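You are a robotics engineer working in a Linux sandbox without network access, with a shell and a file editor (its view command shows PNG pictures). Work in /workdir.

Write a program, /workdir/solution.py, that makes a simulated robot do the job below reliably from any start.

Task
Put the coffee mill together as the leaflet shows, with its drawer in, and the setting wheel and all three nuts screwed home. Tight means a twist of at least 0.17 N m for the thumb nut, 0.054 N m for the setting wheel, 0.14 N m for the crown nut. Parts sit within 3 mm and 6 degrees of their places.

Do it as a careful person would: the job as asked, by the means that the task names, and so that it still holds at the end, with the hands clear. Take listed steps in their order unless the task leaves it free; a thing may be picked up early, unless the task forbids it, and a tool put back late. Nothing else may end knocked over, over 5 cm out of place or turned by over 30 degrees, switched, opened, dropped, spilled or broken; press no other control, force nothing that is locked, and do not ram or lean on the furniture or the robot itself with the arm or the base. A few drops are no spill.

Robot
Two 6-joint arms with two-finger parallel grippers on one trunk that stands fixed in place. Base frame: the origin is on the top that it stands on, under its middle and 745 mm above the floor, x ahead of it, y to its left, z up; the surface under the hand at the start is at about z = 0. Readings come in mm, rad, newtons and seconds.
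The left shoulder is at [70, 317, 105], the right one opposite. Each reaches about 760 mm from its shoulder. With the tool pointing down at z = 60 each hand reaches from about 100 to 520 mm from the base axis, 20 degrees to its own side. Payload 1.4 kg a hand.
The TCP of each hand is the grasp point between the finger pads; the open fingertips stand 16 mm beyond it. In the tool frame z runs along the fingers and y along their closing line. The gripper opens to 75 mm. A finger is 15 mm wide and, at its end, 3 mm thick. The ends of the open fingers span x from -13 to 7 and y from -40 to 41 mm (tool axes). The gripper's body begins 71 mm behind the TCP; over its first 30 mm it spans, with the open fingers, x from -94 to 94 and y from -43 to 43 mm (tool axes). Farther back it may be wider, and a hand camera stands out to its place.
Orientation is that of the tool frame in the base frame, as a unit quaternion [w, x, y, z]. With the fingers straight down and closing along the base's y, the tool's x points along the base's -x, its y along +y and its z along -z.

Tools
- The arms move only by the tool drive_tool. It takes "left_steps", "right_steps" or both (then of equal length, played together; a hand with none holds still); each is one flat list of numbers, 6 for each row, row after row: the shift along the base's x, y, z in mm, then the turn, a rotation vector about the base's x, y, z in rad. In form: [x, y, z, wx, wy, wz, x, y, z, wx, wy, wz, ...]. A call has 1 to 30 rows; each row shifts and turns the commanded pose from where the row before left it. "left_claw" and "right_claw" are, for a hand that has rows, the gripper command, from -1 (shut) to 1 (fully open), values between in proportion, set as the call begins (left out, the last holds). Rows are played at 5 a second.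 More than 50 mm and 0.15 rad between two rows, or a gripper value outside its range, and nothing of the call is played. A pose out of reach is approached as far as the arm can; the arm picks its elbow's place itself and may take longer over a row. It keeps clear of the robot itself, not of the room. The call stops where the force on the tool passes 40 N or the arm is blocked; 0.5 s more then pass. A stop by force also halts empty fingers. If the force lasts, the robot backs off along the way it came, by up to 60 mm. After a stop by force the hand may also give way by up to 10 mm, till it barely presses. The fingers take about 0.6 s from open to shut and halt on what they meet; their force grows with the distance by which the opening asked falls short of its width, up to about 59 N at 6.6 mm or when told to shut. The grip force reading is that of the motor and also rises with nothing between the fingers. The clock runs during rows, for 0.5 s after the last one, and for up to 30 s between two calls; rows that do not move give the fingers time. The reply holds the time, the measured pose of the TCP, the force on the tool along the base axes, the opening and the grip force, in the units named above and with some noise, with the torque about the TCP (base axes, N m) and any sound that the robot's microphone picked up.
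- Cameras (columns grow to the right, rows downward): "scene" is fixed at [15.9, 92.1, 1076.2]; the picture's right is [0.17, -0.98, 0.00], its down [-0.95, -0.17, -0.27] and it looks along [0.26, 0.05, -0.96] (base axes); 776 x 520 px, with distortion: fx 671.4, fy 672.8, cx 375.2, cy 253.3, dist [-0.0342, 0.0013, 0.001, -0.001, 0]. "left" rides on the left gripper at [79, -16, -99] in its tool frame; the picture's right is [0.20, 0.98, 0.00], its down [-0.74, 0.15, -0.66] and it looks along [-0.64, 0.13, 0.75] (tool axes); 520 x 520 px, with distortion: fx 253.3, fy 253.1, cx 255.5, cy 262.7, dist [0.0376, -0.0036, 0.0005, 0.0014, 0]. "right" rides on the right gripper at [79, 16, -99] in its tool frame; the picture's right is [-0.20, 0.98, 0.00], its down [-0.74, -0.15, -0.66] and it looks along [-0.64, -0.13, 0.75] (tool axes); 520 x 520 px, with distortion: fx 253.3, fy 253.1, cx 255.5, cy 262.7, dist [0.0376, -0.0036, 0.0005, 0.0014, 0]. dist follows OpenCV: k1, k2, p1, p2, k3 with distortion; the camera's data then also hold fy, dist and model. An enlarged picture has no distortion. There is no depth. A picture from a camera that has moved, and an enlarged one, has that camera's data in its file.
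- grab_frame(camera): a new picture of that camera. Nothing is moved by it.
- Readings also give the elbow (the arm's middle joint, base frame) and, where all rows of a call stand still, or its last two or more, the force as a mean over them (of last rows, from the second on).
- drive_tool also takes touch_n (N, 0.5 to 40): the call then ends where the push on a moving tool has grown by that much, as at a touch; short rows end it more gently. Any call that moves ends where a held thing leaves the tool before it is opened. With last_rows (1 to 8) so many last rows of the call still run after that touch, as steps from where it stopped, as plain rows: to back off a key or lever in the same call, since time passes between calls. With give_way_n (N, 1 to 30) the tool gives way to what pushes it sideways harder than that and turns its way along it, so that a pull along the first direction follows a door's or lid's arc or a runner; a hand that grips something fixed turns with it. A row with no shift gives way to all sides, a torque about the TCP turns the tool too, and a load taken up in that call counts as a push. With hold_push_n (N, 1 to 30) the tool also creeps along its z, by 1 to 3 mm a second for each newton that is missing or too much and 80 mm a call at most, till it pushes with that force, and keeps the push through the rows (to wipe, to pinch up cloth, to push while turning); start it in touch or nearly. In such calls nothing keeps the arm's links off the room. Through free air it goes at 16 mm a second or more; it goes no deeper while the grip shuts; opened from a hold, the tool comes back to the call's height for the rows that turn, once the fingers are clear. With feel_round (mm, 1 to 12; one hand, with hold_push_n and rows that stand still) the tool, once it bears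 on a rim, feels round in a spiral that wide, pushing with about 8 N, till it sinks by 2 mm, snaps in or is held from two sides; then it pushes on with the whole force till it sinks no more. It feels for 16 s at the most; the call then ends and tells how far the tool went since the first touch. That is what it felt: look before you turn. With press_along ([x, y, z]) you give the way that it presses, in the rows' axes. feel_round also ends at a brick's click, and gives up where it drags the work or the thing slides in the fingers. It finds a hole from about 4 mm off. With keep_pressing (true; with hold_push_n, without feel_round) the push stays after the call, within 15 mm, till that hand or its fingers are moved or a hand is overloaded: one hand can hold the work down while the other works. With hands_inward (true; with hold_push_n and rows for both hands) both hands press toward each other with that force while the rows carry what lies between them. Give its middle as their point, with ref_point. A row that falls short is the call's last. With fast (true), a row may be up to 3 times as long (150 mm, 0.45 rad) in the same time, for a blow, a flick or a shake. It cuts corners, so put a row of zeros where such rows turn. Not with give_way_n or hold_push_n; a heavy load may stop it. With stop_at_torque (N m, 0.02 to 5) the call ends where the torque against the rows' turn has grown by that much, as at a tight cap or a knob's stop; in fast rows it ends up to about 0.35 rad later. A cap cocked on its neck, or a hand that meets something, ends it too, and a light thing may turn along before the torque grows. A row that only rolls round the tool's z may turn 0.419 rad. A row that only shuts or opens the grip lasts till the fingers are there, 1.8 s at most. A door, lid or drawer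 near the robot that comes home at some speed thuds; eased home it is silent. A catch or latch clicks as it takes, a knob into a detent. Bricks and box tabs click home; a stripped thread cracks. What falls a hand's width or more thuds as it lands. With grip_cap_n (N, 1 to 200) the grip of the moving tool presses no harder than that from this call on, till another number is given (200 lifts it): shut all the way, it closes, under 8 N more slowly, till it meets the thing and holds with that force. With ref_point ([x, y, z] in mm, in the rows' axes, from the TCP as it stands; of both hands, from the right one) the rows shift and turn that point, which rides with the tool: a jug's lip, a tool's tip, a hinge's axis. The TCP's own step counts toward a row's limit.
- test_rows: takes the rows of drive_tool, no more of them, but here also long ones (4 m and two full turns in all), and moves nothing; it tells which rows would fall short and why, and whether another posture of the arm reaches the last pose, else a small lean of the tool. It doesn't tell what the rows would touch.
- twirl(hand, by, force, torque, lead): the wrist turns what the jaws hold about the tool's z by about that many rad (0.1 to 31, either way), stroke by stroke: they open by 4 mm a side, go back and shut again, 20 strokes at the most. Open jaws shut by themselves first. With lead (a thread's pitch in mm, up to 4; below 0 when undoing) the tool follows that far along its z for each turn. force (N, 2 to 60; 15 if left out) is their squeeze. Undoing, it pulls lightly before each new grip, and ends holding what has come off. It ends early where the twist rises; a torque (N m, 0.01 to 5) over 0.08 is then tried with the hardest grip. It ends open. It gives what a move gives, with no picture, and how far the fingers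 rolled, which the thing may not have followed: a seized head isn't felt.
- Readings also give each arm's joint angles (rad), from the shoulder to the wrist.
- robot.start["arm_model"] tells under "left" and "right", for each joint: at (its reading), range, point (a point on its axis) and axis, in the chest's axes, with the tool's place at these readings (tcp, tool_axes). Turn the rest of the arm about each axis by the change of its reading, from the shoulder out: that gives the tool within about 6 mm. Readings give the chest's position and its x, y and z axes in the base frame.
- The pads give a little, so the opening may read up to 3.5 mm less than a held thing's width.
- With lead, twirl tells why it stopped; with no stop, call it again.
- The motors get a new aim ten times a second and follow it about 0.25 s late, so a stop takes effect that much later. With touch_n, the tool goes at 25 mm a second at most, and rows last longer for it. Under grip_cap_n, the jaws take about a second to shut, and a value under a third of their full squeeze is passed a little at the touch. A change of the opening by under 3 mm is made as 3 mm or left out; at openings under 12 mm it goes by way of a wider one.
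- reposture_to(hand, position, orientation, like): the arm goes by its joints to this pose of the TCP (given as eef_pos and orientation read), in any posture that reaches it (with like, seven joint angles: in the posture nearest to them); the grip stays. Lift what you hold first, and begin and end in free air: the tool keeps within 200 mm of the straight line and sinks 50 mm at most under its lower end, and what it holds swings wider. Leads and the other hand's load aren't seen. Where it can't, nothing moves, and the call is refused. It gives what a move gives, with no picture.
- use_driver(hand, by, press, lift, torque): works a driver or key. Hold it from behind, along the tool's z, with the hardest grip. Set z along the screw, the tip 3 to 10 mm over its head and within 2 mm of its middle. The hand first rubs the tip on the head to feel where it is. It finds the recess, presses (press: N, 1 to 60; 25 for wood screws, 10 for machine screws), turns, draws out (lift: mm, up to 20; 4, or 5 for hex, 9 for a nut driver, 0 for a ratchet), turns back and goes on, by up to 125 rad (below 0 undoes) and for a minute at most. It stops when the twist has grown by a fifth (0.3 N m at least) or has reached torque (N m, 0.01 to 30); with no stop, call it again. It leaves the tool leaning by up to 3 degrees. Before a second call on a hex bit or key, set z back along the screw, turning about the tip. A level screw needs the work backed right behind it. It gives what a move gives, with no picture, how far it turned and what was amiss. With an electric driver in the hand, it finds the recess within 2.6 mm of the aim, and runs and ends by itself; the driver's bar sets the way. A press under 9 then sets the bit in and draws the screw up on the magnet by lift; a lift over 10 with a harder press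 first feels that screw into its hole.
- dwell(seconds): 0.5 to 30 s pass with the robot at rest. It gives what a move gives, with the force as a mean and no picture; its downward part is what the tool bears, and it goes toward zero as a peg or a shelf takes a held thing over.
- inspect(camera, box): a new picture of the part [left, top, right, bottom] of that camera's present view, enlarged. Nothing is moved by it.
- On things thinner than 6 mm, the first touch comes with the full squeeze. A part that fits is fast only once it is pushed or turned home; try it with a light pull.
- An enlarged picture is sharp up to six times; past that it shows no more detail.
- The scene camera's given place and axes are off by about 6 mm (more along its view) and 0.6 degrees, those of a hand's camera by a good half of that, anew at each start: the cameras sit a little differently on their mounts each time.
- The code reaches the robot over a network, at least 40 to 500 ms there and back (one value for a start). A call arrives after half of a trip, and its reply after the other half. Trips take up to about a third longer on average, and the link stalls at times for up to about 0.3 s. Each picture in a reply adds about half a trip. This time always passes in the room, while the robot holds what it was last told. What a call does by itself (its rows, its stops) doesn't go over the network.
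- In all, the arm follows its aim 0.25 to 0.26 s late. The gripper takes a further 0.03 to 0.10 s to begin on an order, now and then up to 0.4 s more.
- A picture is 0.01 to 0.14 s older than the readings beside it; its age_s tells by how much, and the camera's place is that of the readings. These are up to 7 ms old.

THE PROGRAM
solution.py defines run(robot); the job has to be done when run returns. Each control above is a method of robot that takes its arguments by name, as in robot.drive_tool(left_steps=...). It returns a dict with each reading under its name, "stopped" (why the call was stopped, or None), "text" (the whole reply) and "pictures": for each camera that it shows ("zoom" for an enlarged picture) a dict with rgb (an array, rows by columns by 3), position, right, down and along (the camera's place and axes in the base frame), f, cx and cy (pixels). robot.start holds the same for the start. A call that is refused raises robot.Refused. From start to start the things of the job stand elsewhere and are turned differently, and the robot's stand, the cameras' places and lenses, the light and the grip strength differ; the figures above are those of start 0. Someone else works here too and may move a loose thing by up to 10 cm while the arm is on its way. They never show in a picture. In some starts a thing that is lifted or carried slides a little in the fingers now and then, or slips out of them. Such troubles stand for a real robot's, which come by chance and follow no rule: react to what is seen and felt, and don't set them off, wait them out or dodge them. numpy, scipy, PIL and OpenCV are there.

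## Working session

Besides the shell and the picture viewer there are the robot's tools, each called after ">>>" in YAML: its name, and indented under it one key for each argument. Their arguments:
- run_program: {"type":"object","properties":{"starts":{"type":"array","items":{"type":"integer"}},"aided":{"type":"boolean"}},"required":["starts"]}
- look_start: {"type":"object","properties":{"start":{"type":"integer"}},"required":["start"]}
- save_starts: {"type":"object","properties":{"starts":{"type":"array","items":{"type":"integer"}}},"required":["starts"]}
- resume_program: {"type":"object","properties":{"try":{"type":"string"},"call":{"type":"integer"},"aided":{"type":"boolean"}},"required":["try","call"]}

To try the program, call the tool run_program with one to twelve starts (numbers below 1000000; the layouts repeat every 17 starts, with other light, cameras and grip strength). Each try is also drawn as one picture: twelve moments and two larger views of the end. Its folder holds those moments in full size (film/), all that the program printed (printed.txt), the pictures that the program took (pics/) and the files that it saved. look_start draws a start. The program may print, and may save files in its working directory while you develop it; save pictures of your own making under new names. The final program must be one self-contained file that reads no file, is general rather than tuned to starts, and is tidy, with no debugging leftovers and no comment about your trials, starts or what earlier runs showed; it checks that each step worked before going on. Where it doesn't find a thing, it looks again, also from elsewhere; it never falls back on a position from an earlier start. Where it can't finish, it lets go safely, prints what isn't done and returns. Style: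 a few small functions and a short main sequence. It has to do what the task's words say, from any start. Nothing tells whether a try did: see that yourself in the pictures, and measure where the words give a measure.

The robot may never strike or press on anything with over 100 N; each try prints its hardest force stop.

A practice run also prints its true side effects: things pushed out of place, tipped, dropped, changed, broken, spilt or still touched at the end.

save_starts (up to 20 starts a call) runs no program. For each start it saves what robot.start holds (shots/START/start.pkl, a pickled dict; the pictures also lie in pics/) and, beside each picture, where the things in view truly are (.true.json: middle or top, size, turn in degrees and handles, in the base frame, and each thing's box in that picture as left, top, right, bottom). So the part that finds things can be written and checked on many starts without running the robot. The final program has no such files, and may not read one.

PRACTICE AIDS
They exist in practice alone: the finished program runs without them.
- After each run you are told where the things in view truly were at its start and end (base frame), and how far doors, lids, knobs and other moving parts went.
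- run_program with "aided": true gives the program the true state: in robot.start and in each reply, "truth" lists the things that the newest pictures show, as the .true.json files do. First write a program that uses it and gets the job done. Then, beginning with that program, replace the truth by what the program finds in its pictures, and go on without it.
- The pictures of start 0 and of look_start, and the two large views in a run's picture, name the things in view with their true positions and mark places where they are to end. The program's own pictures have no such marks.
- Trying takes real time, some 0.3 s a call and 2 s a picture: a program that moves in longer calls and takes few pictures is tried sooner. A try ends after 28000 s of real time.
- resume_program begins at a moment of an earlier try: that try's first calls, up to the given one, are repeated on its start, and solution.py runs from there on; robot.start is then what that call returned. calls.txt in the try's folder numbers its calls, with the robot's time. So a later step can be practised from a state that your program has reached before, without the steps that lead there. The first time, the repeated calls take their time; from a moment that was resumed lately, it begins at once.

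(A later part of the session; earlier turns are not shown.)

View /workdir/v/m0.png

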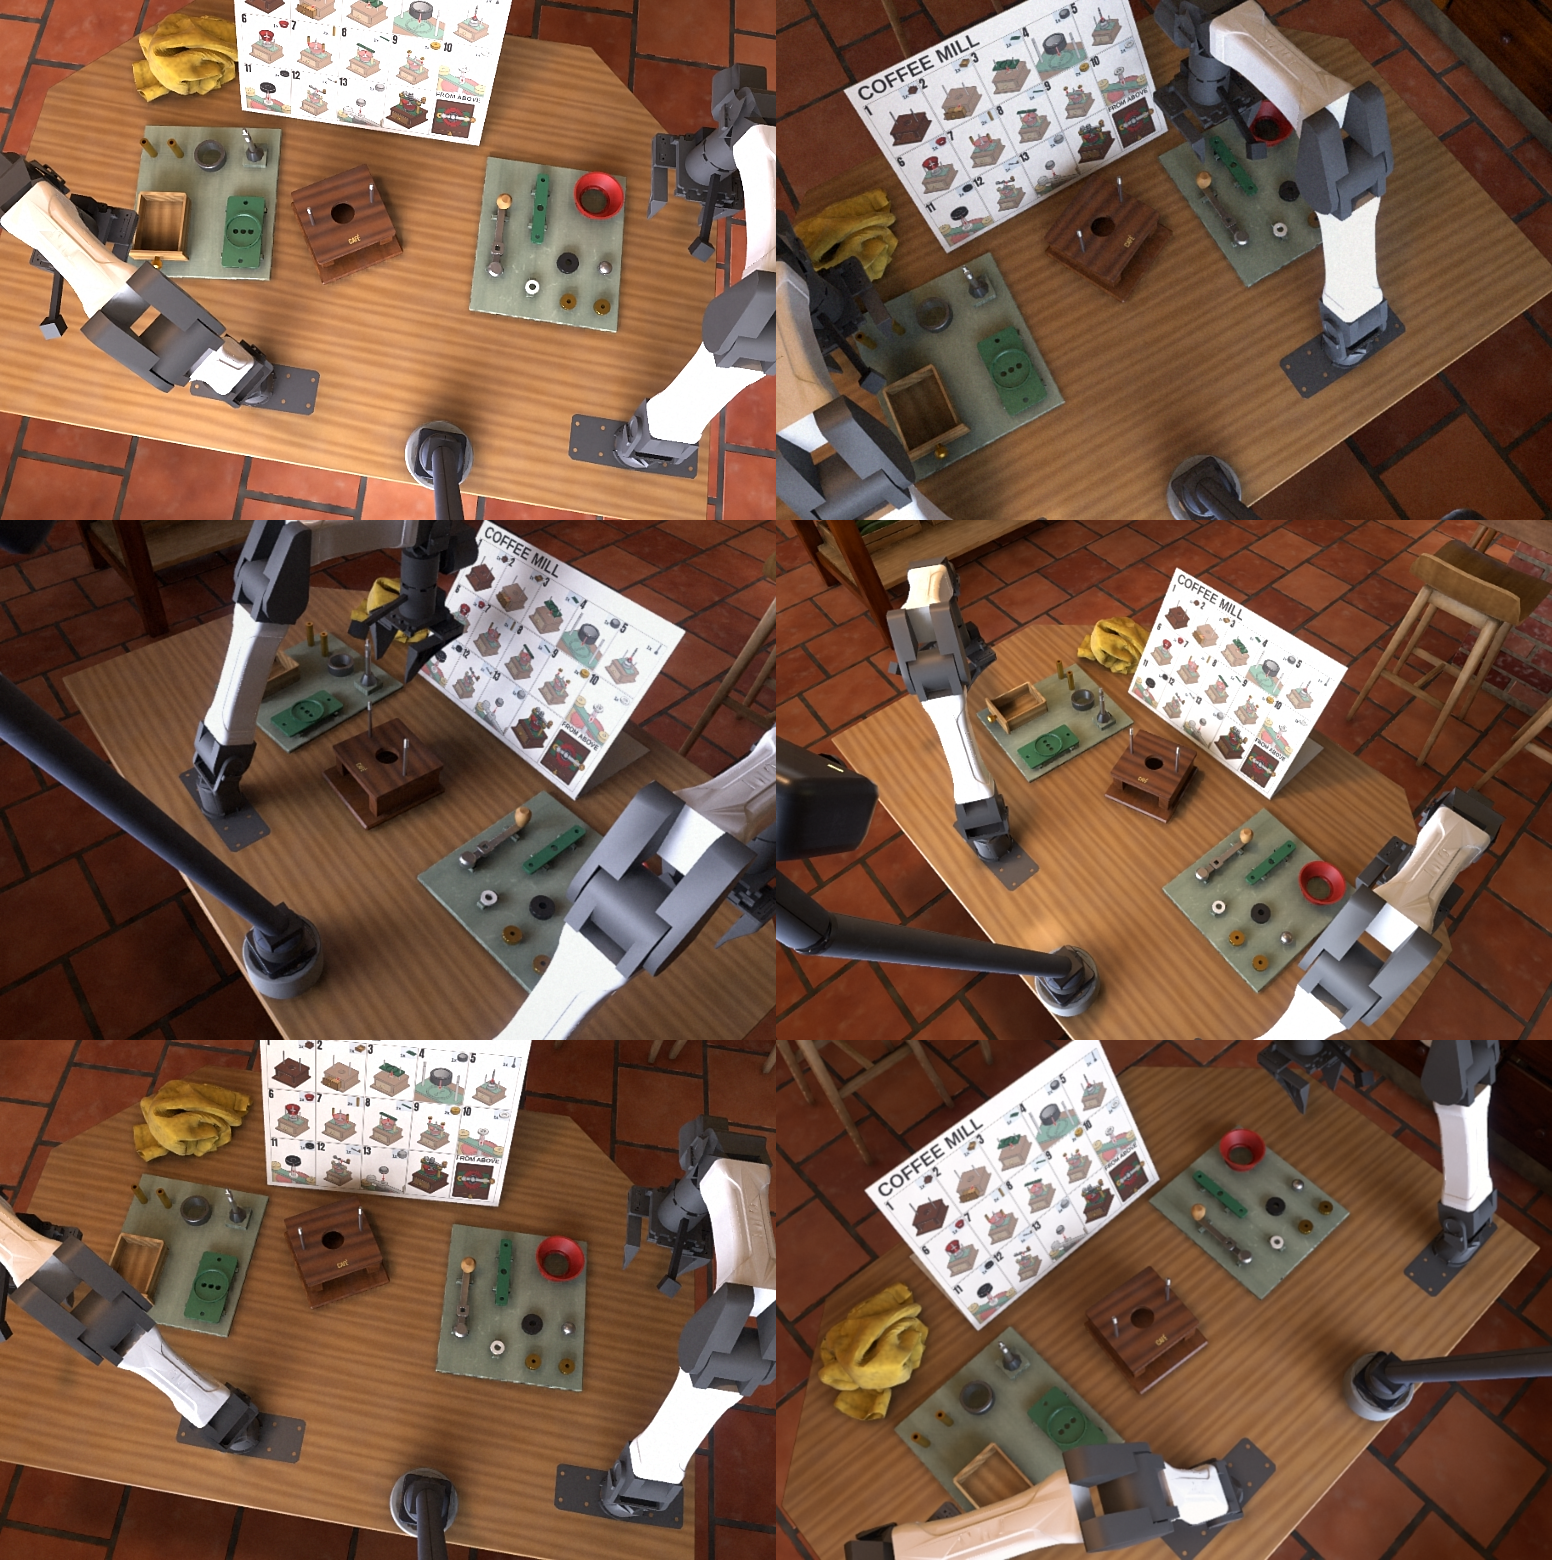

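View /workdir/v/m6.png

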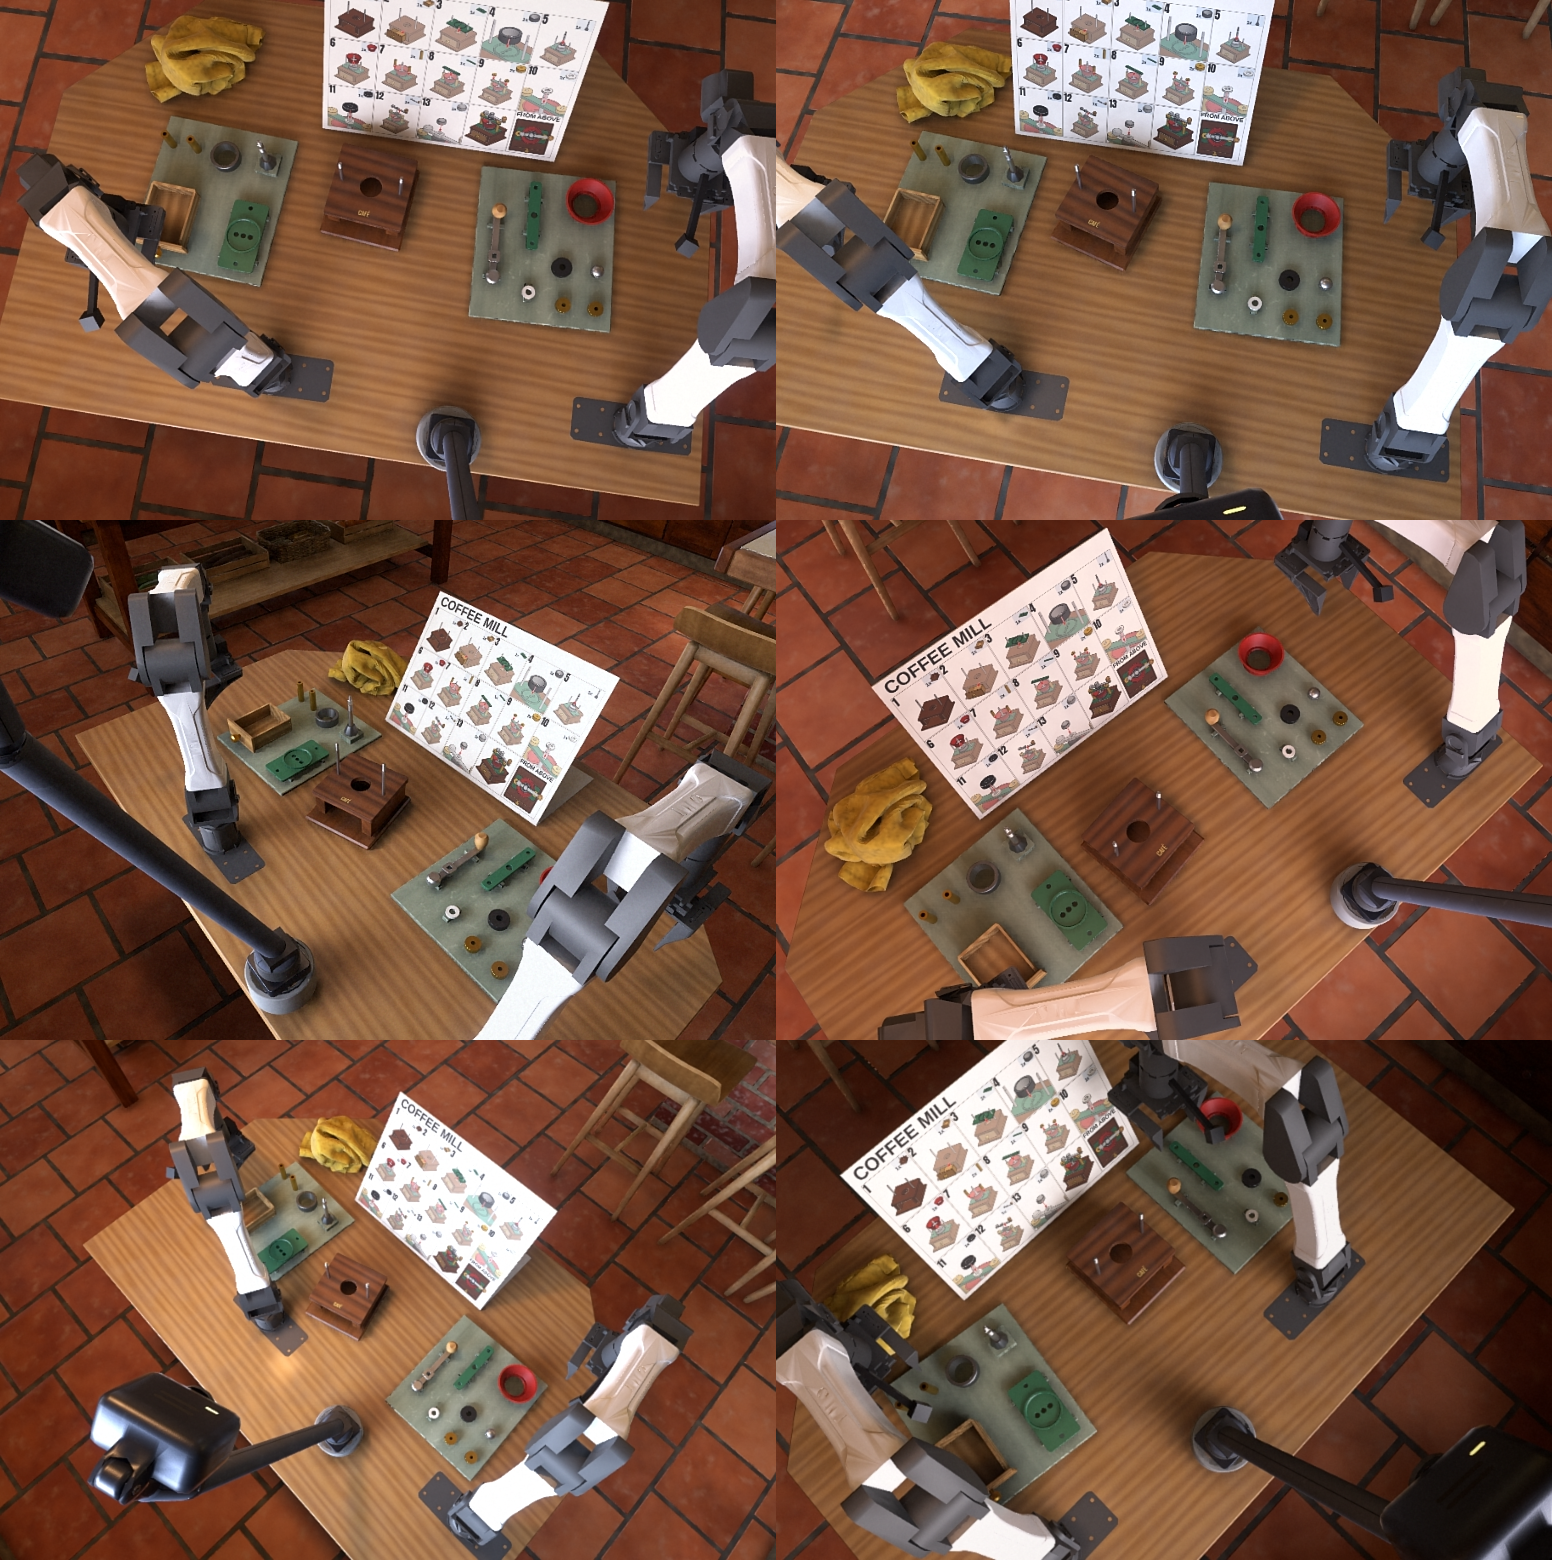

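View /workdir/v/m12.png

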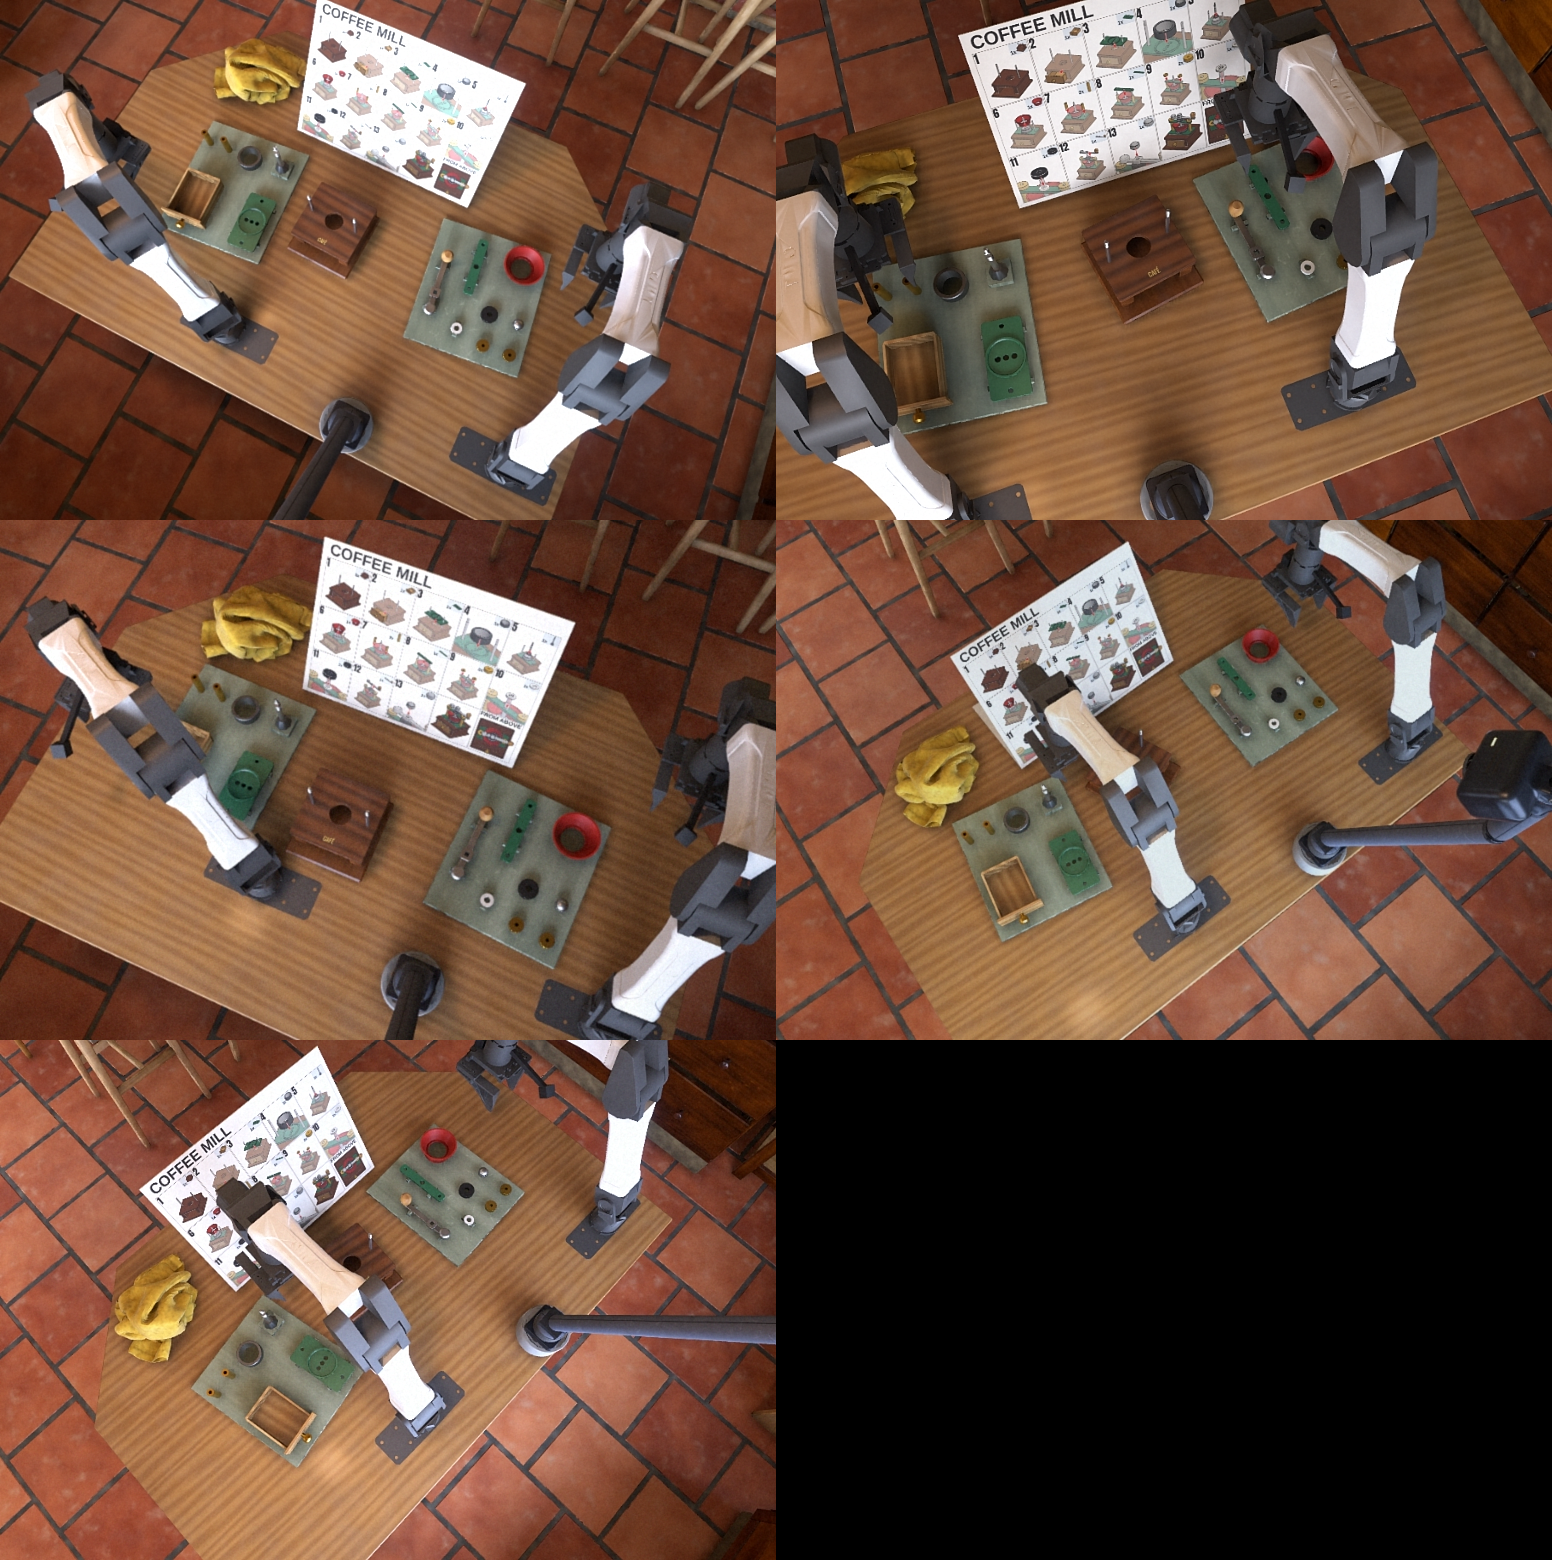

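```bash
cd /workdir; cat > tab.py <<'E'
import json,pickle,numpy as np
for i in range(17):
    s=pickle.load(open(f'shots/{i}/start.pkl','rb'))
    th={}
    for c in ['scene','left','right']:
        for t in json.load(open(f'shots/{i}/pics/000_{c}.true.json'))['things']:
            th[(t['name'],tuple(t['centre']))]=t
    print('==',i,'L',s['left_eef_pos'],s['left_orientation'],'R',s['right_eef_pos'],s['right_orientation'],'cam',s['pictures']['scene']['position'],s['pictures']['scene']['f'], s['arm_model']['left']['point'][0],s['arm_model']['right']['point'][0], s['chest position'])
    print('; '.join(f"{t['name']} {[int(x) for x in t['centre']]} {int(t['yaw'])} {[int(x) for x in t['size']] if i in (1,2) or 'box' in t['name'] else ''}" for k,t in sorted(th.items())))
E
python3 tab.py
cat > solution.py <<'E'
import numpy as np
def run(robot):
    robot.inspect(camera="scene", box=[100,130,400,430]) if False else None
    for b in ([95,130,215,250],[190,70,310,190],[270,10,400,130],[130,200,250,320],[220,130,340,250],[300,70,420,190]):
        r=robot.inspect(camera="scene", box=b)
        print(r['text'])
        p=r['pictures']['zoom']; print({k:(v if k!='rgb' else v.shape) for k,v in p.items()})
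E
```

```text
== 0 L [162.2, 541.0, 129.9] [-0.002, -0.001, 1.0, 0.006] R [396.3, -296.4, 131.4] [-0.009, 0.001, 1.0, 0.002] cam [  15.9   92.1 1076.2] 671.4 [60.0, 300.0, -40.9] [60.0, -300.0, -40.9] [-0.0, -0.1, 105.0]
bean hopper [447, -203, 24] -90 ; bearing bridge [416, -113, 19] 0 ; brass pillar [412, 553, 33] -83 ; brass pillar [418, 507, 33] -83 ; burr ring [420, 451, 18] -83 ; burr seat [297, 366, 21] 7 ; burr spindle [435, 376, 64] -83 ; crank board [367, -138, 8] -90 ; crown nut [332, -228, 17] -90 ; grounds drawer [273, 498, 29] -83 ; mill box [335, 201, 69] -58 [144, 153, 138]; mill crank [355, -50, 34] 0 ; setting wheel [332, -168, 13] -90 ; thrust washer [281, -114, 18] -90 ; thumb nut [267, -229, 14] -90 ; thumb nut [267, -174, 14] -90 
== 1 L [395.8, 295.6, 115.0] [-0.011, -0.001, 1.0, -0.003] R [397.4, -296.0, 120.8] [-0.015, 0.002, 1.0, 0.003] cam [  -3.3   91.5 1027.6] 696.1 [60.0, 300.0, -40.9] [60.0, -300.0, -40.9] [0.1, 0.0, 104.9]
bean hopper [425, -420, 24] -91 [83, 83, 32]; bearing bridge [398, -330, 19] -1 [122, 20, 6]; brass pillar [440, 256, 33] -94 [14, 14, 50]; brass pillar [443, 302, 33] -94 [14, 14, 50]; burr board [356, 209, 11] -94 [240, 270, 22]; burr ring [431, 200, 18] -94 [52, 52, 20]; burr seat [294, 141, 21] -4 [122, 62, 9]; burr spindle [431, 124, 64] -94 [30, 30, 103]; crank board [347, -353, 8] -91 [240, 270, 16]; crown nut [310, -442, 17] -91 [22, 22, 17]; grounds drawer [296, 275, 29] -94 [92, 127, 41]; mill box [395, -87, 69] -66 [144, 153, 138]; mill crank [338, -265, 34] -1 [136, 24, 36]; setting wheel [311, -383, 13] -91 [34, 34, 10]; thrust washer [263, -326, 18] -91 [22, 22, 4]; thumb nut [246, -386, 14] -91 [25, 25, 12]
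== 2 L [397.4, 295.8, 129.7] [-0.007, 0.0, 1.0, -0.003] R [396.1, -296.2, 128.7] [-0.01, 0.0, 1.0, 0.003] cam [-145.8 -403.8  811.8] 659.7 [60.0, 300.0, -40.9] [60.0, -300.0, -40.9] [-0.1, 0.1, 104.9]
bean hopper [443, -175, 24] -88 [83, 83, 32]; bearing bridge [410, -86, 19] 2 [122, 20, 6]; brass pillar [396, 568, 33] -85 [14, 14, 50]; brass pillar [400, 523, 33] -85 [14, 14, 50]; burr board [325, 463, 11] -85 [240, 270, 22]; burr ring [400, 466, 18] -85 [52, 52, 20]; burr seat [274, 386, 21] 5 [122, 62, 9]; burr spindle [413, 391, 64] -85 [30, 30, 103]; crown nut [329, -204, 17] -88 [22, 22, 17]; grounds drawer [255, 519, 29] -85 [92, 127, 41]; mill box [292, 182, 69] -93 [144, 153, 138]; mill crank [347, -25, 34] 2 [136, 24, 36]; setting wheel [327, -144, 13] -88 [34, 34, 10]; thrust washer [275, -90, 18] -88 [22, 22, 4]; thumb nut [262, -151, 14] -88 [25, 25, 12]; thumb nut [264, -206, 14] -88 [25, 25, 12]
== 3 L [192.0, 627.4, 112.2] [-0.003, -0.001, 1.0, 0.006] R [397.1, -296.4, 120.8] [-0.015, 0.001, 1.0, 0.003] cam [ -81.2 -269.2  936.6] 551.7 [60.0, 300.0, -40.9] [60.0, -300.0, -40.9] [-0.1, 0.0, 105.0]
bean hopper [429, -186, 24] -94 ; bearing bridge [405, -94, 19] -4 ; brass pillar [430, 518, 33] -96 ; brass pillar [435, 563, 33] -96 ; burr ring [419, 463, 18] -96 ; burr seat [279, 410, 21] -6 ; burr spindle [415, 387, 64] -96 ; crank board [354, -116, 8] -94 ; crown nut [312, -203, 17] -94 ; grounds drawer [288, 544, 29] -96 ; mill box [380, 196, 69] -71 [144, 153, 138]; mill crank [349, -27, 34] -4 ; setting wheel [317, -143, 13] -94 ; thrust washer [271, -84, 18] -94 ; thumb nut [247, -198, 14] -94 ; thumb nut [251, -143, 14] -94 
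== 4 L [188.8, 628.1, 112.5] [0.0, -0.002, 1.0, 0.003] R [397.0, -295.9, 120.8] [-0.014, -0.001, 1.0, 0.003] cam [ -69.6   70.6 1057.4] 658.2 [60.0, 300.0, -40.9] [60.0, -300.0, -40.9] [0.1, 0.0, 105.1]
bean hopper [428, -171, 24] -89 ; bearing bridge [395, -82, 19] 1 ; brass pillar [427, 523, 33] -92 ; brass pillar [429, 569, 33] -92 ; burr ring [420, 467, 18] -92 ; burr seat [285, 403, 21] -2 ; burr spindle [423, 391, 64] -92 ; crank board [346, -108, 8] -89 ; crown nut [313, -199, 17] -89 ; grounds drawer [283, 537, 29] -92 ; mill box [380, 207, 69] -60 [144, 153, 138]; mill crank [333, -21, 34] 1 ; setting wheel [312, -139, 13] -89 ; thrust washer [260, -85, 18] -89 ; thumb nut [247, -146, 14] -89 ; thumb nut [248, -201, 14] -89 
== 5 L [188.3, 628.5, 113.6] [-0.003, -0.002, 1.0, 0.005] R [397.4, -296.0, 120.6] [-0.013, 0.0, 1.0, 0.003] cam [  51.4  457.2 1046.1] 671.4 [60.0, 300.0, -40.9] [60.0, -300.0, -40.9] [-0.1, -0.0, 104.9]
bean hopper [446, -169, 24] -90 ; bearing bridge [415, -79, 19] 0 ; brass pillar [428, 563, 33] -89 ; brass pillar [429, 517, 33] -89 ; burr ring [426, 461, 18] -89 ; burr seat [294, 390, 21] 1 ; burr spindle [432, 385, 64] -89 ; crank board [365, -104, 8] -90 ; crown nut [331, -194, 17] -90 ; grounds drawer [285, 524, 29] -89 ; mill box [322, 195, 69] -96 [144, 153, 138]; mill crank [354, -16, 34] 0 ; setting wheel [331, -134, 13] -90 ; thrust washer [280, -80, 18] -90 ; thumb nut [266, -195, 14] -90 ; thumb nut [266, -140, 14] -90 
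== 6 L [171.6, 537.1, 125.3] [-0.001, -0.001, 1.0, 0.005] R [398.6, -296.3, 127.4] [-0.009, 0.001, 1.0, 0.004] cam [  46.9  121.6 1090.6] 654.6 [60.0, 300.0, -40.9] [60.0, -300.0, -40.9] [0.1, 0.1, 105.0]
bean hopper [421, -191, 24] -88 ; bearing bridge [389, -102, 19] 2 ; brass pillar [427, 502, 33] -94 ; brass pillar [430, 548, 33] -94 ; burr ring [418, 446, 18] -94 ; burr seat [280, 388, 21] -4 ; burr spindle [417, 370, 64] -94 ; crank board [340, -128, 8] -88 ; crown nut [307, -219, 17] -88 ; grounds drawer [283, 522, 29] -94 ; mill box [377, 183, 69] -96 [144, 153, 138]; mill crank [326, -41, 34] 2 ; setting wheel [305, -159, 13] -88 ; thrust washer [254, -106, 18] -88 ; thumb nut [241, -166, 14] -88 ; thumb nut [242, -221, 14] -88 
== 7 L [196.5, 625.4, 112.6] [-0.003, -0.002, 1.0, 0.004] R [397.5, -295.5, 120.9] [-0.014, 0.001, 1.0, 0.004] cam [ -89.    53.1 1046.3] 655.7 [60.0, 300.0, -40.9] [60.0, -300.0, -40.9] [-0.0, 0.2, 105.0]
bean hopper [425, -161, 24] -89 ; bearing bridge [393, -72, 19] 1 ; brass pillar [437, 497, 33] -95 ; brass pillar [441, 543, 33] -95 ; burr ring [428, 442, 18] -95 ; burr seat [290, 384, 21] -5 ; burr spindle [427, 365, 64] -95 ; crank board [344, -98, 8] -89 ; crown nut [311, -189, 17] -89 ; grounds drawer [294, 518, 29] -95 ; mill box [377, 193, 69] -107 [144, 153, 138]; mill crank [330, -11, 34] 1 ; setting wheel [309, -129, 13] -89 ; thrust washer [258, -76, 18] -89 ; thumb nut [245, -136, 14] -89 ; thumb nut [246, -191, 14] -89 
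== 8 L [160.1, 542.0, 131.3] [-0.003, -0.003, 1.0, 0.007] R [395.2, -296.2, 127.0] [-0.012, 0.001, 1.0, 0.003] cam [-153.7 -400.6  807.6] 577.8 [60.0, 300.0, -40.9] [60.0, -300.0, -40.9] [-0.1, 0.1, 105.0]
bean hopper [435, -170, 24] -90 ; bearing bridge [405, -80, 19] 0 ; brass pillar [406, 556, 33] -86 ; brass pillar [409, 510, 33] -86 ; burr ring [407, 454, 18] -86 ; burr seat [279, 378, 21] 4 ; burr spindle [417, 378, 64] -86 ; crank board [355, -105, 8] -90 ; crown nut [320, -195, 17] -90 ; grounds drawer [264, 511, 29] -86 ; mill box [301, 203, 69] -72 [144, 153, 138]; mill crank [344, -17, 34] 0 ; setting wheel [320, -135, 13] -90 ; thrust washer [270, -80, 18] -90 ; thumb nut [255, -195, 14] -90 ; thumb nut [255, -140, 14] -90 
== 9 L [159.6, 542.0, 129.0] [-0.003, -0.002, 1.0, 0.007] R [396.8, -295.8, 125.0] [-0.009, 0.001, 1.0, 0.003] cam [  75.6  377.5 1068.6] 656.7 [60.0, 300.0, -40.9] [60.0, -300.0, -40.9] [-0.1, 0.0, 105.0]
bean hopper [424, -169, 24] -89 ; bearing bridge [392, -79, 19] 1 ; brass pillar [417, 551, 33] -87 ; brass pillar [419, 506, 33] -87 ; burr ring [417, 449, 18] -87 ; burr seat [288, 375, 21] 3 ; burr spindle [426, 374, 64] -87 ; crank board [343, -105, 8] -89 ; crown nut [309, -196, 17] -89 ; grounds drawer [275, 508, 29] -87 ; mill box [298, 214, 69] -80 [144, 153, 138]; mill crank [330, -17, 34] 1 ; setting wheel [308, -136, 13] -89 ; thrust washer [257, -81, 18] -89 ; thumb nut [243, -142, 14] -89 ; thumb nut [244, -197, 14] -89 
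== 10 L [187.8, 628.5, 113.3] [-0.004, -0.001, 1.0, 0.004] R [397.2, -295.8, 120.7] [-0.015, 0.003, 1.0, 0.003] cam [ -33.1 -145.3 1088.4] 493.7 [60.0, 300.0, -40.9] [60.0, -300.0, -40.9] [0.0, 0.0, 105.1]
bean hopper [335, -199, 24] -88 ; bearing bridge [302, -110, 19] 2 ; brass pillar [332, 521, 33] -93 ; brass pillar [335, 566, 33] -93 ; burr board [250, 473, 11] -93 ; burr ring [324, 465, 18] -93 ; burr seat [188, 404, 21] -3 ; burr spindle [325, 389, 64] -93 ; crown nut [221, -227, 17] -88 ; grounds drawer [189, 539, 29] -93 ; mill box [219, 204, 69] -73 [144, 153, 138]; mill crank [239, -49, 34] 2 ; setting wheel [219, -167, 13] -88 ; thrust washer [167, -114, 18] -88 ; thumb nut [154, -175, 14] -88 ; thumb nut [156, -230, 14] -88 
== 11 L [394.2, 295.7, 119.0] [-0.013, 0.001, 1.0, -0.003] R [395.6, -296.0, 123.0] [-0.017, 0.001, 1.0, 0.003] cam [  34.2  116.  1055.2] 646.4 [60.0, 300.0, -40.9] [60.0, -300.0, -40.9] [-0.2, -0.2, 104.9]Traceback (most recent call last):
  File "/workdir/tab.py", line 9, in <module>
    print('; '.join(f"{t['name']} {[int(x) for x in t['centre']]} {int(t['yaw'])} {[int(x) for x in t['size']] if i in (1,2) or 'box' in t['name'] else ''}" for k,t in sorted(th.items())))
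          ~~~~~~~~~^^^^^^^^^^^^^^^^^^^^^^^^^^^^^^^^^^^^^^^^^^^^^^^^^^^^^^^^^^^^^^^^^^^^^^^^^^^^^^^^^^^^^^^^^^^^^^^^^^^^^^^^^^^^^^^^^^^^^^^^^^^^^^^^^^^^^^^^^^^^^^^^^^^^^^^^^^^^^^^^^^^^^^^^
  File "/workdir/tab.py", line 9, in <genexpr>
    print('; '.join(f"{t['name']} {[int(x) for x in t['centre']]} {int(t['yaw'])} {[int(x) for x in t['size']] if i in (1,2) or 'box' in t['name'] else ''}" for k,t in sorted(th.items())))
                                                                       ~^^^^^^^
KeyError: 'yaw'
```

>>> run_program:
  starts: [9]
  aided: true

```text
start 9: the program ran to its end; ended at 4 s after 6 calls; force stops 0; side effects: none; picture: runs/002_start9/film.png
truly, at the start (base frame, mm): mill box middle [298.0, 214.0, 69.0], turned -80.0 degrees; grounds drawer middle [275.0, 508.0, 29.0], turned -87.0 degrees; burr seat middle [288.0, 375.0, 21.0], turned 3.0 degrees; burr ring middle [417.0, 449.0, 18.0], turned -87.0 degrees; burr spindle middle [426.0, 374.0, 64.0], turned -87.0 degrees; bean hopper middle [424.0, -169.0, 24.0], turned -89.0 degrees; brass pillar middle [417.0, 551.0, 33.0], turned -87.0 degrees; brass pillar middle [419.0, 506.0, 33.0], turned -87.0 degrees; bearing bridge middle [392.0, -79.0, 19.0], turned 1.0 degrees; thrust washer middle [257.0, -81.0, 18.0], turned -89.0 degrees; mill crank middle [330.0, -17.0, 34.0], turned 1.0 degrees; thumb nut middle [243.0, -142.0, 14.0], turned -89.0 degrees; thumb nut middle [244.0, -197.0, 14.0], turned -89.0 degrees; setting wheel middle [308.0, -136.0, 13.0], turned -89.0 degrees; crown nut middle [309.0, -196.0, 17.0], turned -89.0 degrees; crank board middle [343.0, -105.0, 8.0], turned -89.0 degrees
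truly, at the end (base frame, mm): mill box middle [298.0, 214.0, 69.0], turned -80.0 degrees; grounds drawer middle [275.0, 508.0, 29.0], turned -87.0 degrees; burr seat middle [288.0, 375.0, 21.0], turned 3.0 degrees; burr ring middle [417.0, 449.0, 18.0], turned -87.0 degrees; burr spindle middle [426.0, 374.0, 64.0], turned -87.0 degrees; bean hopper middle [424.0, -169.0, 24.0], turned -89.0 degrees; brass pillar middle [417.0, 551.0, 33.0], turned -87.0 degrees; brass pillar middle [419.0, 506.0, 33.0], turned -87.0 degrees; bearing bridge middle [392.0, -79.0, 19.0], turned 1.0 degrees; thrust washer middle [257.0, -81.0, 18.0], turned -89.0 degrees; mill crank middle [330.0, -17.0, 34.0], turned 1.0 degrees; thumb nut middle [243.0, -142.0, 14.0], turned -89.0 degrees; thumb nut middle [244.0, -197.0, 14.0], turned -89.0 degrees; setting wheel middle [308.0, -136.0, 13.0], turned -89.0 degrees; crown nut middle [309.0, -196.0, 17.0], turned -89.0 degrees; crank board middle [343.0, -105.0, 8.0], turned -89.0 degrees
4.30 times; it has an f, cx and cy of its own
{'position': array([  75.6,  377.5, 1068.6]), 'right': array([-0.645 , -0.7642,  0.    ]), 'down': array([-0.719 ,  0.6068, -0.3388]), 'along': array([ 0.2589, -0.2186, -0.9408]), 'f': 2824.6, 'cx': 1339.4, 'cy': 533.6, 'age_s': 0.026, 'rgb': (519, 776, 3)}
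4.30 times; it has an f, cx and cy of its own
{'position': array([  75.6,  377.5, 1068.6]), 'right': array([-0.645 , -0.7642,  0.    ]), 'down': array([-0.719 ,  0.6068, -0.3388]), 'along': array([ 0.2589, -0.2186, -0.9408]), 'f': 2824.6, 'cx': 928.3, 'cy': 791.4, 'age_s': 0.047, 'rgb': (519, 776, 3)}
4.29 times; it has an f, cx and cy of its own
{'position': array([  75.6,  377.5, 1068.6]), 'right': array([-0.645 , -0.7642,  0.    ]), 'down': array([-0.719 ,  0.6068, -0.3388]), 'along': array([ 0.2589, -0.2186, -0.9408]), 'f': 2816.7, 'cx': 560.8, 'cy': 1048.0, 'age_s': 0.025, 'rgb': (519, 776, 3)}
4.32 times; it has an f, cx and cy of its own
{'position': array([  75.6,  377.5, 1068.6]), 'right': array([-0.645 , -0.7642,  0.    ]), 'down': array([-0.719 ,  0.6068, -0.3388]), 'along': array([ 0.2589, -0.2186, -0.9408]), 'f': 2836.6, 'cx': 1190.3, 'cy': 231.1, 'age_s': 0.03, 'rgb': (519, 776, 3)}
4.32 times; it has an f, cx and cy of its own
{'position': array([  75.6,  377.5, 1068.6]), 'right': array([-0.645 , -0.7642,  0.    ]), 'down': array([-0.719 ,  0.6068, -0.3388]), 'along': array([ 0.2589, -0.2186, -0.9408]), 'f': 2838.7, 'cx': 800.4, 'cy': 533.7, 'age_s': 0.038, 'rgb': (519, 776, 3)}
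4.31 times; it has an f, cx and cy of its own
{'position': array([  75.6,  377.5, 1068.6]), 'right': array([-0.645 , -0.7642,  0.    ]), 'down': array([-0.719 ,  0.6068, -0.3388]), 'along': array([ 0.2589, -0.2186, -0.9408]), 'f': 2832.6, 'cx': 453.6, 'cy': 792.2, 'age_s': 0.029, 'rgb': (519, 776, 3)}
```

```bash
cd /workdir; ls -R runs | head -60; cat runs/002_start9/calls.txt; python3 - <<'E'
import json
for i in range(17):
    for c in ['scene','left','right']:
        for t in json.load(open(f'shots/{i}/pics/000_{c}.true.json'))['things']:
            if 'yaw' not in t or set(t)-{'name','centre','size','yaw','tilt','foot_top_z','box'}: print(i,c,t)
E
```

```text
runs:
002_start9

runs/002_start9:
calls.txt
film
film.png
pics
printed.txt
solution.py

runs/002_start9/film:
00_0s.png
01_0s.png
02_0s.png
03_0s.png
04_0s.png
05_0s.png
06_4s.png
07_4s.png
08_4s.png
09_4s.png
10_4s.png
11_4s.png

runs/002_start9/pics:
000_left.json
000_left.png
000_right.json
000_right.png
000_scene.json
000_scene.png
001_zoom.json
001_zoom.png
002_zoom.json
002_zoom.png
003_zoom.json
003_zoom.png
004_zoom.json
004_zoom.png
005_zoom.json
005_zoom.png
006_zoom.json
006_zoom.png
1 0.2 s inspect
2 0.8 s inspect
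3 1.4 s inspect
4 2.0 s inspect
5 2.5 s inspect
6 3.1 s inspect
11 scene {'name': 'yellow t-shirt', 'centre': [554.0, 278.0, 32.0], 'corners': [[628.0, 176.0, 3.0], [633.0, 335.0, 1.0], [475.0, 360.0, 12.0], [487.0, 240.0, 65.0]], 'top_z': 105.0, 'own_corners': [[519.0, 274.0, 2.0], [551.0, 261.0, 1.0], [614.0, 193.0, 1.0], [529.0, 376.0, 5.0]], 'lies_open': 0.19, 'neck': [595.0, 301.0, 2.0], 'box': [46, 213, 140, 315]}
11 left {'name': 'yellow t-shirt', 'centre': [554.0, 278.0, 32.0], 'corners': [[628.0, 176.0, 3.0], [633.0, 335.0, 1.0], [475.0, 360.0, 12.0], [487.0, 240.0, 65.0]], 'top_z': 105.0, 'own_corners': [[519.0, 274.0, 2.0], [551.0, 261.0, 1.0], [614.0, 193.0, 1.0], [529.0, 376.0, 5.0]], 'lies_open': 0.19, 'neck': [595.0, 301.0, 2.0], 'box': [160, 240, 301, 357]}
11 right {'name': 'yellow t-shirt', 'centre': [554.0, 278.0, 32.0], 'corners': [[628.0, 176.0, 3.0], [633.0, 335.0, 1.0], [475.0, 360.0, 12.0], [487.0, 240.0, 65.0]], 'top_z': 105.0, 'own_corners': [[519.0, 274.0, 2.0], [551.0, 261.0, 1.0], [614.0, 193.0, 1.0], [529.0, 376.0, 5.0]], 'lies_open': 0.19, 'neck': [595.0, 301.0, 2.0]}
```

```bash
cd /workdir; sed -i "s/int(t\['yaw'\])/int(t.get('yaw',0))/; s/for x in t\['size'\]/for x in t.get('size',[])/; s/range(17)/range(11,17)/" tab.py; python3 tab.py; python3 -c "
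import cv2, numpy as np
g=[cv2.imread(f'runs/002_start9/pics/00{i}_zoom.png') for i in range(1,7)]
cv2.imwrite('v/a.png', np.vstack([np.hstack(g[0:2]),np.hstack(g[2:4]),np.hstack(g[4:6])]))
"
```

```text
== 11 L [394.2, 295.7, 119.0] [-0.013, 0.001, 1.0, -0.003] R [395.6, -296.0, 123.0] [-0.017, 0.001, 1.0, 0.003] cam [  34.2  116.  1055.2] 646.4 [60.0, 300.0, -40.9] [60.0, -300.0, -40.9] [-0.2, -0.2, 104.9]
bean hopper [389, -404, 24] -90 ; bearing bridge [359, -314, 19] 0 ; brass pillar [386, 274, 33] -97 ; brass pillar [391, 320, 33] -97 ; burr board [300, 233, 11] -97 ; burr ring [374, 219, 18] -97 ; burr seat [233, 168, 21] -7 ; burr spindle [369, 143, 64] -97 ; crank board [309, -339, 8] -90 ; grounds drawer [244, 302, 29] -97 ; mill box [317, -96, 69] -89 [144, 153, 138]; mill crank [298, -251, 34] 0 ; setting wheel [274, -369, 13] -90 ; thrust washer [224, -314, 18] -90 ; thumb nut [209, -374, 14] -90 ; yellow t-shirt [554, 278, 32] 0 
== 12 L [196.2, 625.1, 120.0] [0.006, -0.003, 1.0, 0.011] R [398.2, -296.3, 120.4] [-0.011, 0.0, 1.0, 0.003] cam [  46.3  -34.6 1078.2] 535.1 [60.0, 300.0, -40.9] [60.0, -300.0, -40.9] [0.1, -0.1, 105.0]
bean hopper [432, -187, 24] -84 ; bearing bridge [392, -101, 19] 6 ; brass pillar [401, 544, 33] -86 ; brass pillar [405, 498, 33] -86 ; burr ring [404, 442, 18] -86 ; burr seat [276, 364, 21] 4 ; burr spindle [415, 366, 64] -86 ; crank board [345, -131, 8] -84 ; crown nut [320, -224, 17] -84 ; grounds drawer [260, 497, 29] -86 ; mill box [333, 199, 69] -93 [144, 153, 138]; mill crank [325, -44, 34] 6 ; setting wheel [314, -164, 13] -84 ; thrust washer [258, -115, 18] -84 ; thumb nut [249, -176, 14] -84 ; thumb nut [255, -230, 14] -84 
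== 13 L [394.8, 295.2, 121.7] [-0.013, 0.0, 1.0, -0.004] R [398.5, -296.2, 127.0] [-0.01, 0.001, 1.0, 0.002] cam [  -9.6   38.1 1037.2] 696.1 [60.0, 300.0, -40.9] [60.0, -300.0, -40.9] [-0.1, -0.1, 105.1]
bean hopper [424, -389, 24] -85 ; bearing bridge [386, -302, 19] 5 ; brass pillar [424, 277, 33] -97 ; brass pillar [430, 323, 33] -97 ; burr board [338, 235, 11] -97 ; burr ring [412, 222, 18] -97 ; burr seat [271, 171, 21] -7 ; burr spindle [407, 146, 64] -97 ; crank board [339, -331, 8] -85 ; crown nut [311, -424, 17] -85 ; grounds drawer [282, 305, 29] -97 ; mill box [350, -71, 69] -81 [144, 153, 138]; mill crank [320, -244, 34] 5 ; setting wheel [306, -364, 13] -85 ; thrust washer [252, -313, 18] -85 ; thumb nut [242, -374, 14] -85 
== 14 L [187.9, 627.7, 113.6] [-0.002, -0.004, 1.0, 0.003] R [397.3, -296.4, 120.9] [-0.013, 0.002, 1.0, 0.003] cam [ -74.1   31.3 1125. ] 660.0 [60.0, 300.0, -40.9] [60.0, -300.0, -40.9] [0.2, 0.1, 104.9]
bean hopper [330, -170, 24] -95 ; bearing bridge [307, -78, 19] -5 ; brass pillar [339, 520, 33] -92 ; brass pillar [341, 566, 33] -92 ; burr board [257, 471, 11] -92 ; burr ring [332, 464, 18] -92 ; burr seat [197, 401, 21] -2 ; burr spindle [335, 388, 64] -92 ; crown nut [213, -185, 17] -95 ; grounds drawer [195, 535, 29] -92 ; mill box [196, 213, 69] -90 [144, 153, 138]; mill crank [251, -10, 34] -5 ; setting wheel [218, -126, 13] -95 ; thrust washer [172, -67, 18] -95 ; thumb nut [148, -180, 14] -95 ; thumb nut [153, -125, 14] -95 
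== 15 L [396.1, 296.3, 120.1] [-0.01, -0.001, 1.0, -0.002] R [395.5, -296.0, 123.3] [-0.018, 0.001, 1.0, 0.003] cam [-105.   487.6 1365.4] 696.1 [60.0, 300.0, -40.9] [60.0, -300.0, -40.9] [0.0, 0.1, 105.0]
bean hopper [428, -208, 24] -92 ; bearing bridge [402, -117, 19] -2 ; brass pillar [433, 506, 33] -100 ; brass pillar [441, 551, 33] -100 ; burr ring [418, 451, 18] -100 ; burr seat [275, 407, 21] -10 ; burr spindle [410, 376, 64] -100 ; crank board [351, -140, 8] -92 ; crown nut [312, -228, 17] -92 ; grounds drawer [292, 540, 29] -100 ; mill box [354, 203, 69] -67 [144, 153, 138]; mill crank [343, -52, 34] -2 ; setting wheel [315, -169, 13] -92 ; thrust washer [267, -112, 18] -92 ; thumb nut [247, -226, 14] -92 ; thumb nut [249, -171, 14] -92 
== 16 L [397.0, 296.8, 124.7] [-0.009, -0.001, 1.0, -0.002] R [398.4, -296.3, 127.3] [-0.009, 0.001, 1.0, 0.002] cam [  87.3  392.2 1051.8] 511.3 [60.0, 300.0, -40.9] [60.0, -300.0, -40.9] [0.0, -0.1, 105.0]
bean hopper [443, -160, 24] -87 ; bearing bridge [409, -71, 19] 3 ; brass pillar [379, 557, 33] -80 ; brass pillar [388, 512, 33] -80 ; burr board [318, 447, 11] -80 ; burr ring [393, 456, 18] -80 ; burr seat [274, 365, 21] 10 ; burr spindle [411, 382, 64] -80 ; crown nut [330, -191, 17] -87 ; grounds drawer [244, 496, 29] -80 ; mill box [364, 183, 69] -95 [144, 153, 138]; mill crank [344, -12, 34] 3 ; setting wheel [327, -131, 13] -87 ; thrust washer [274, -78, 18] -87 ; thumb nut [262, -139, 14] -87 ; thumb nut [265, -194, 14] -87 
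```

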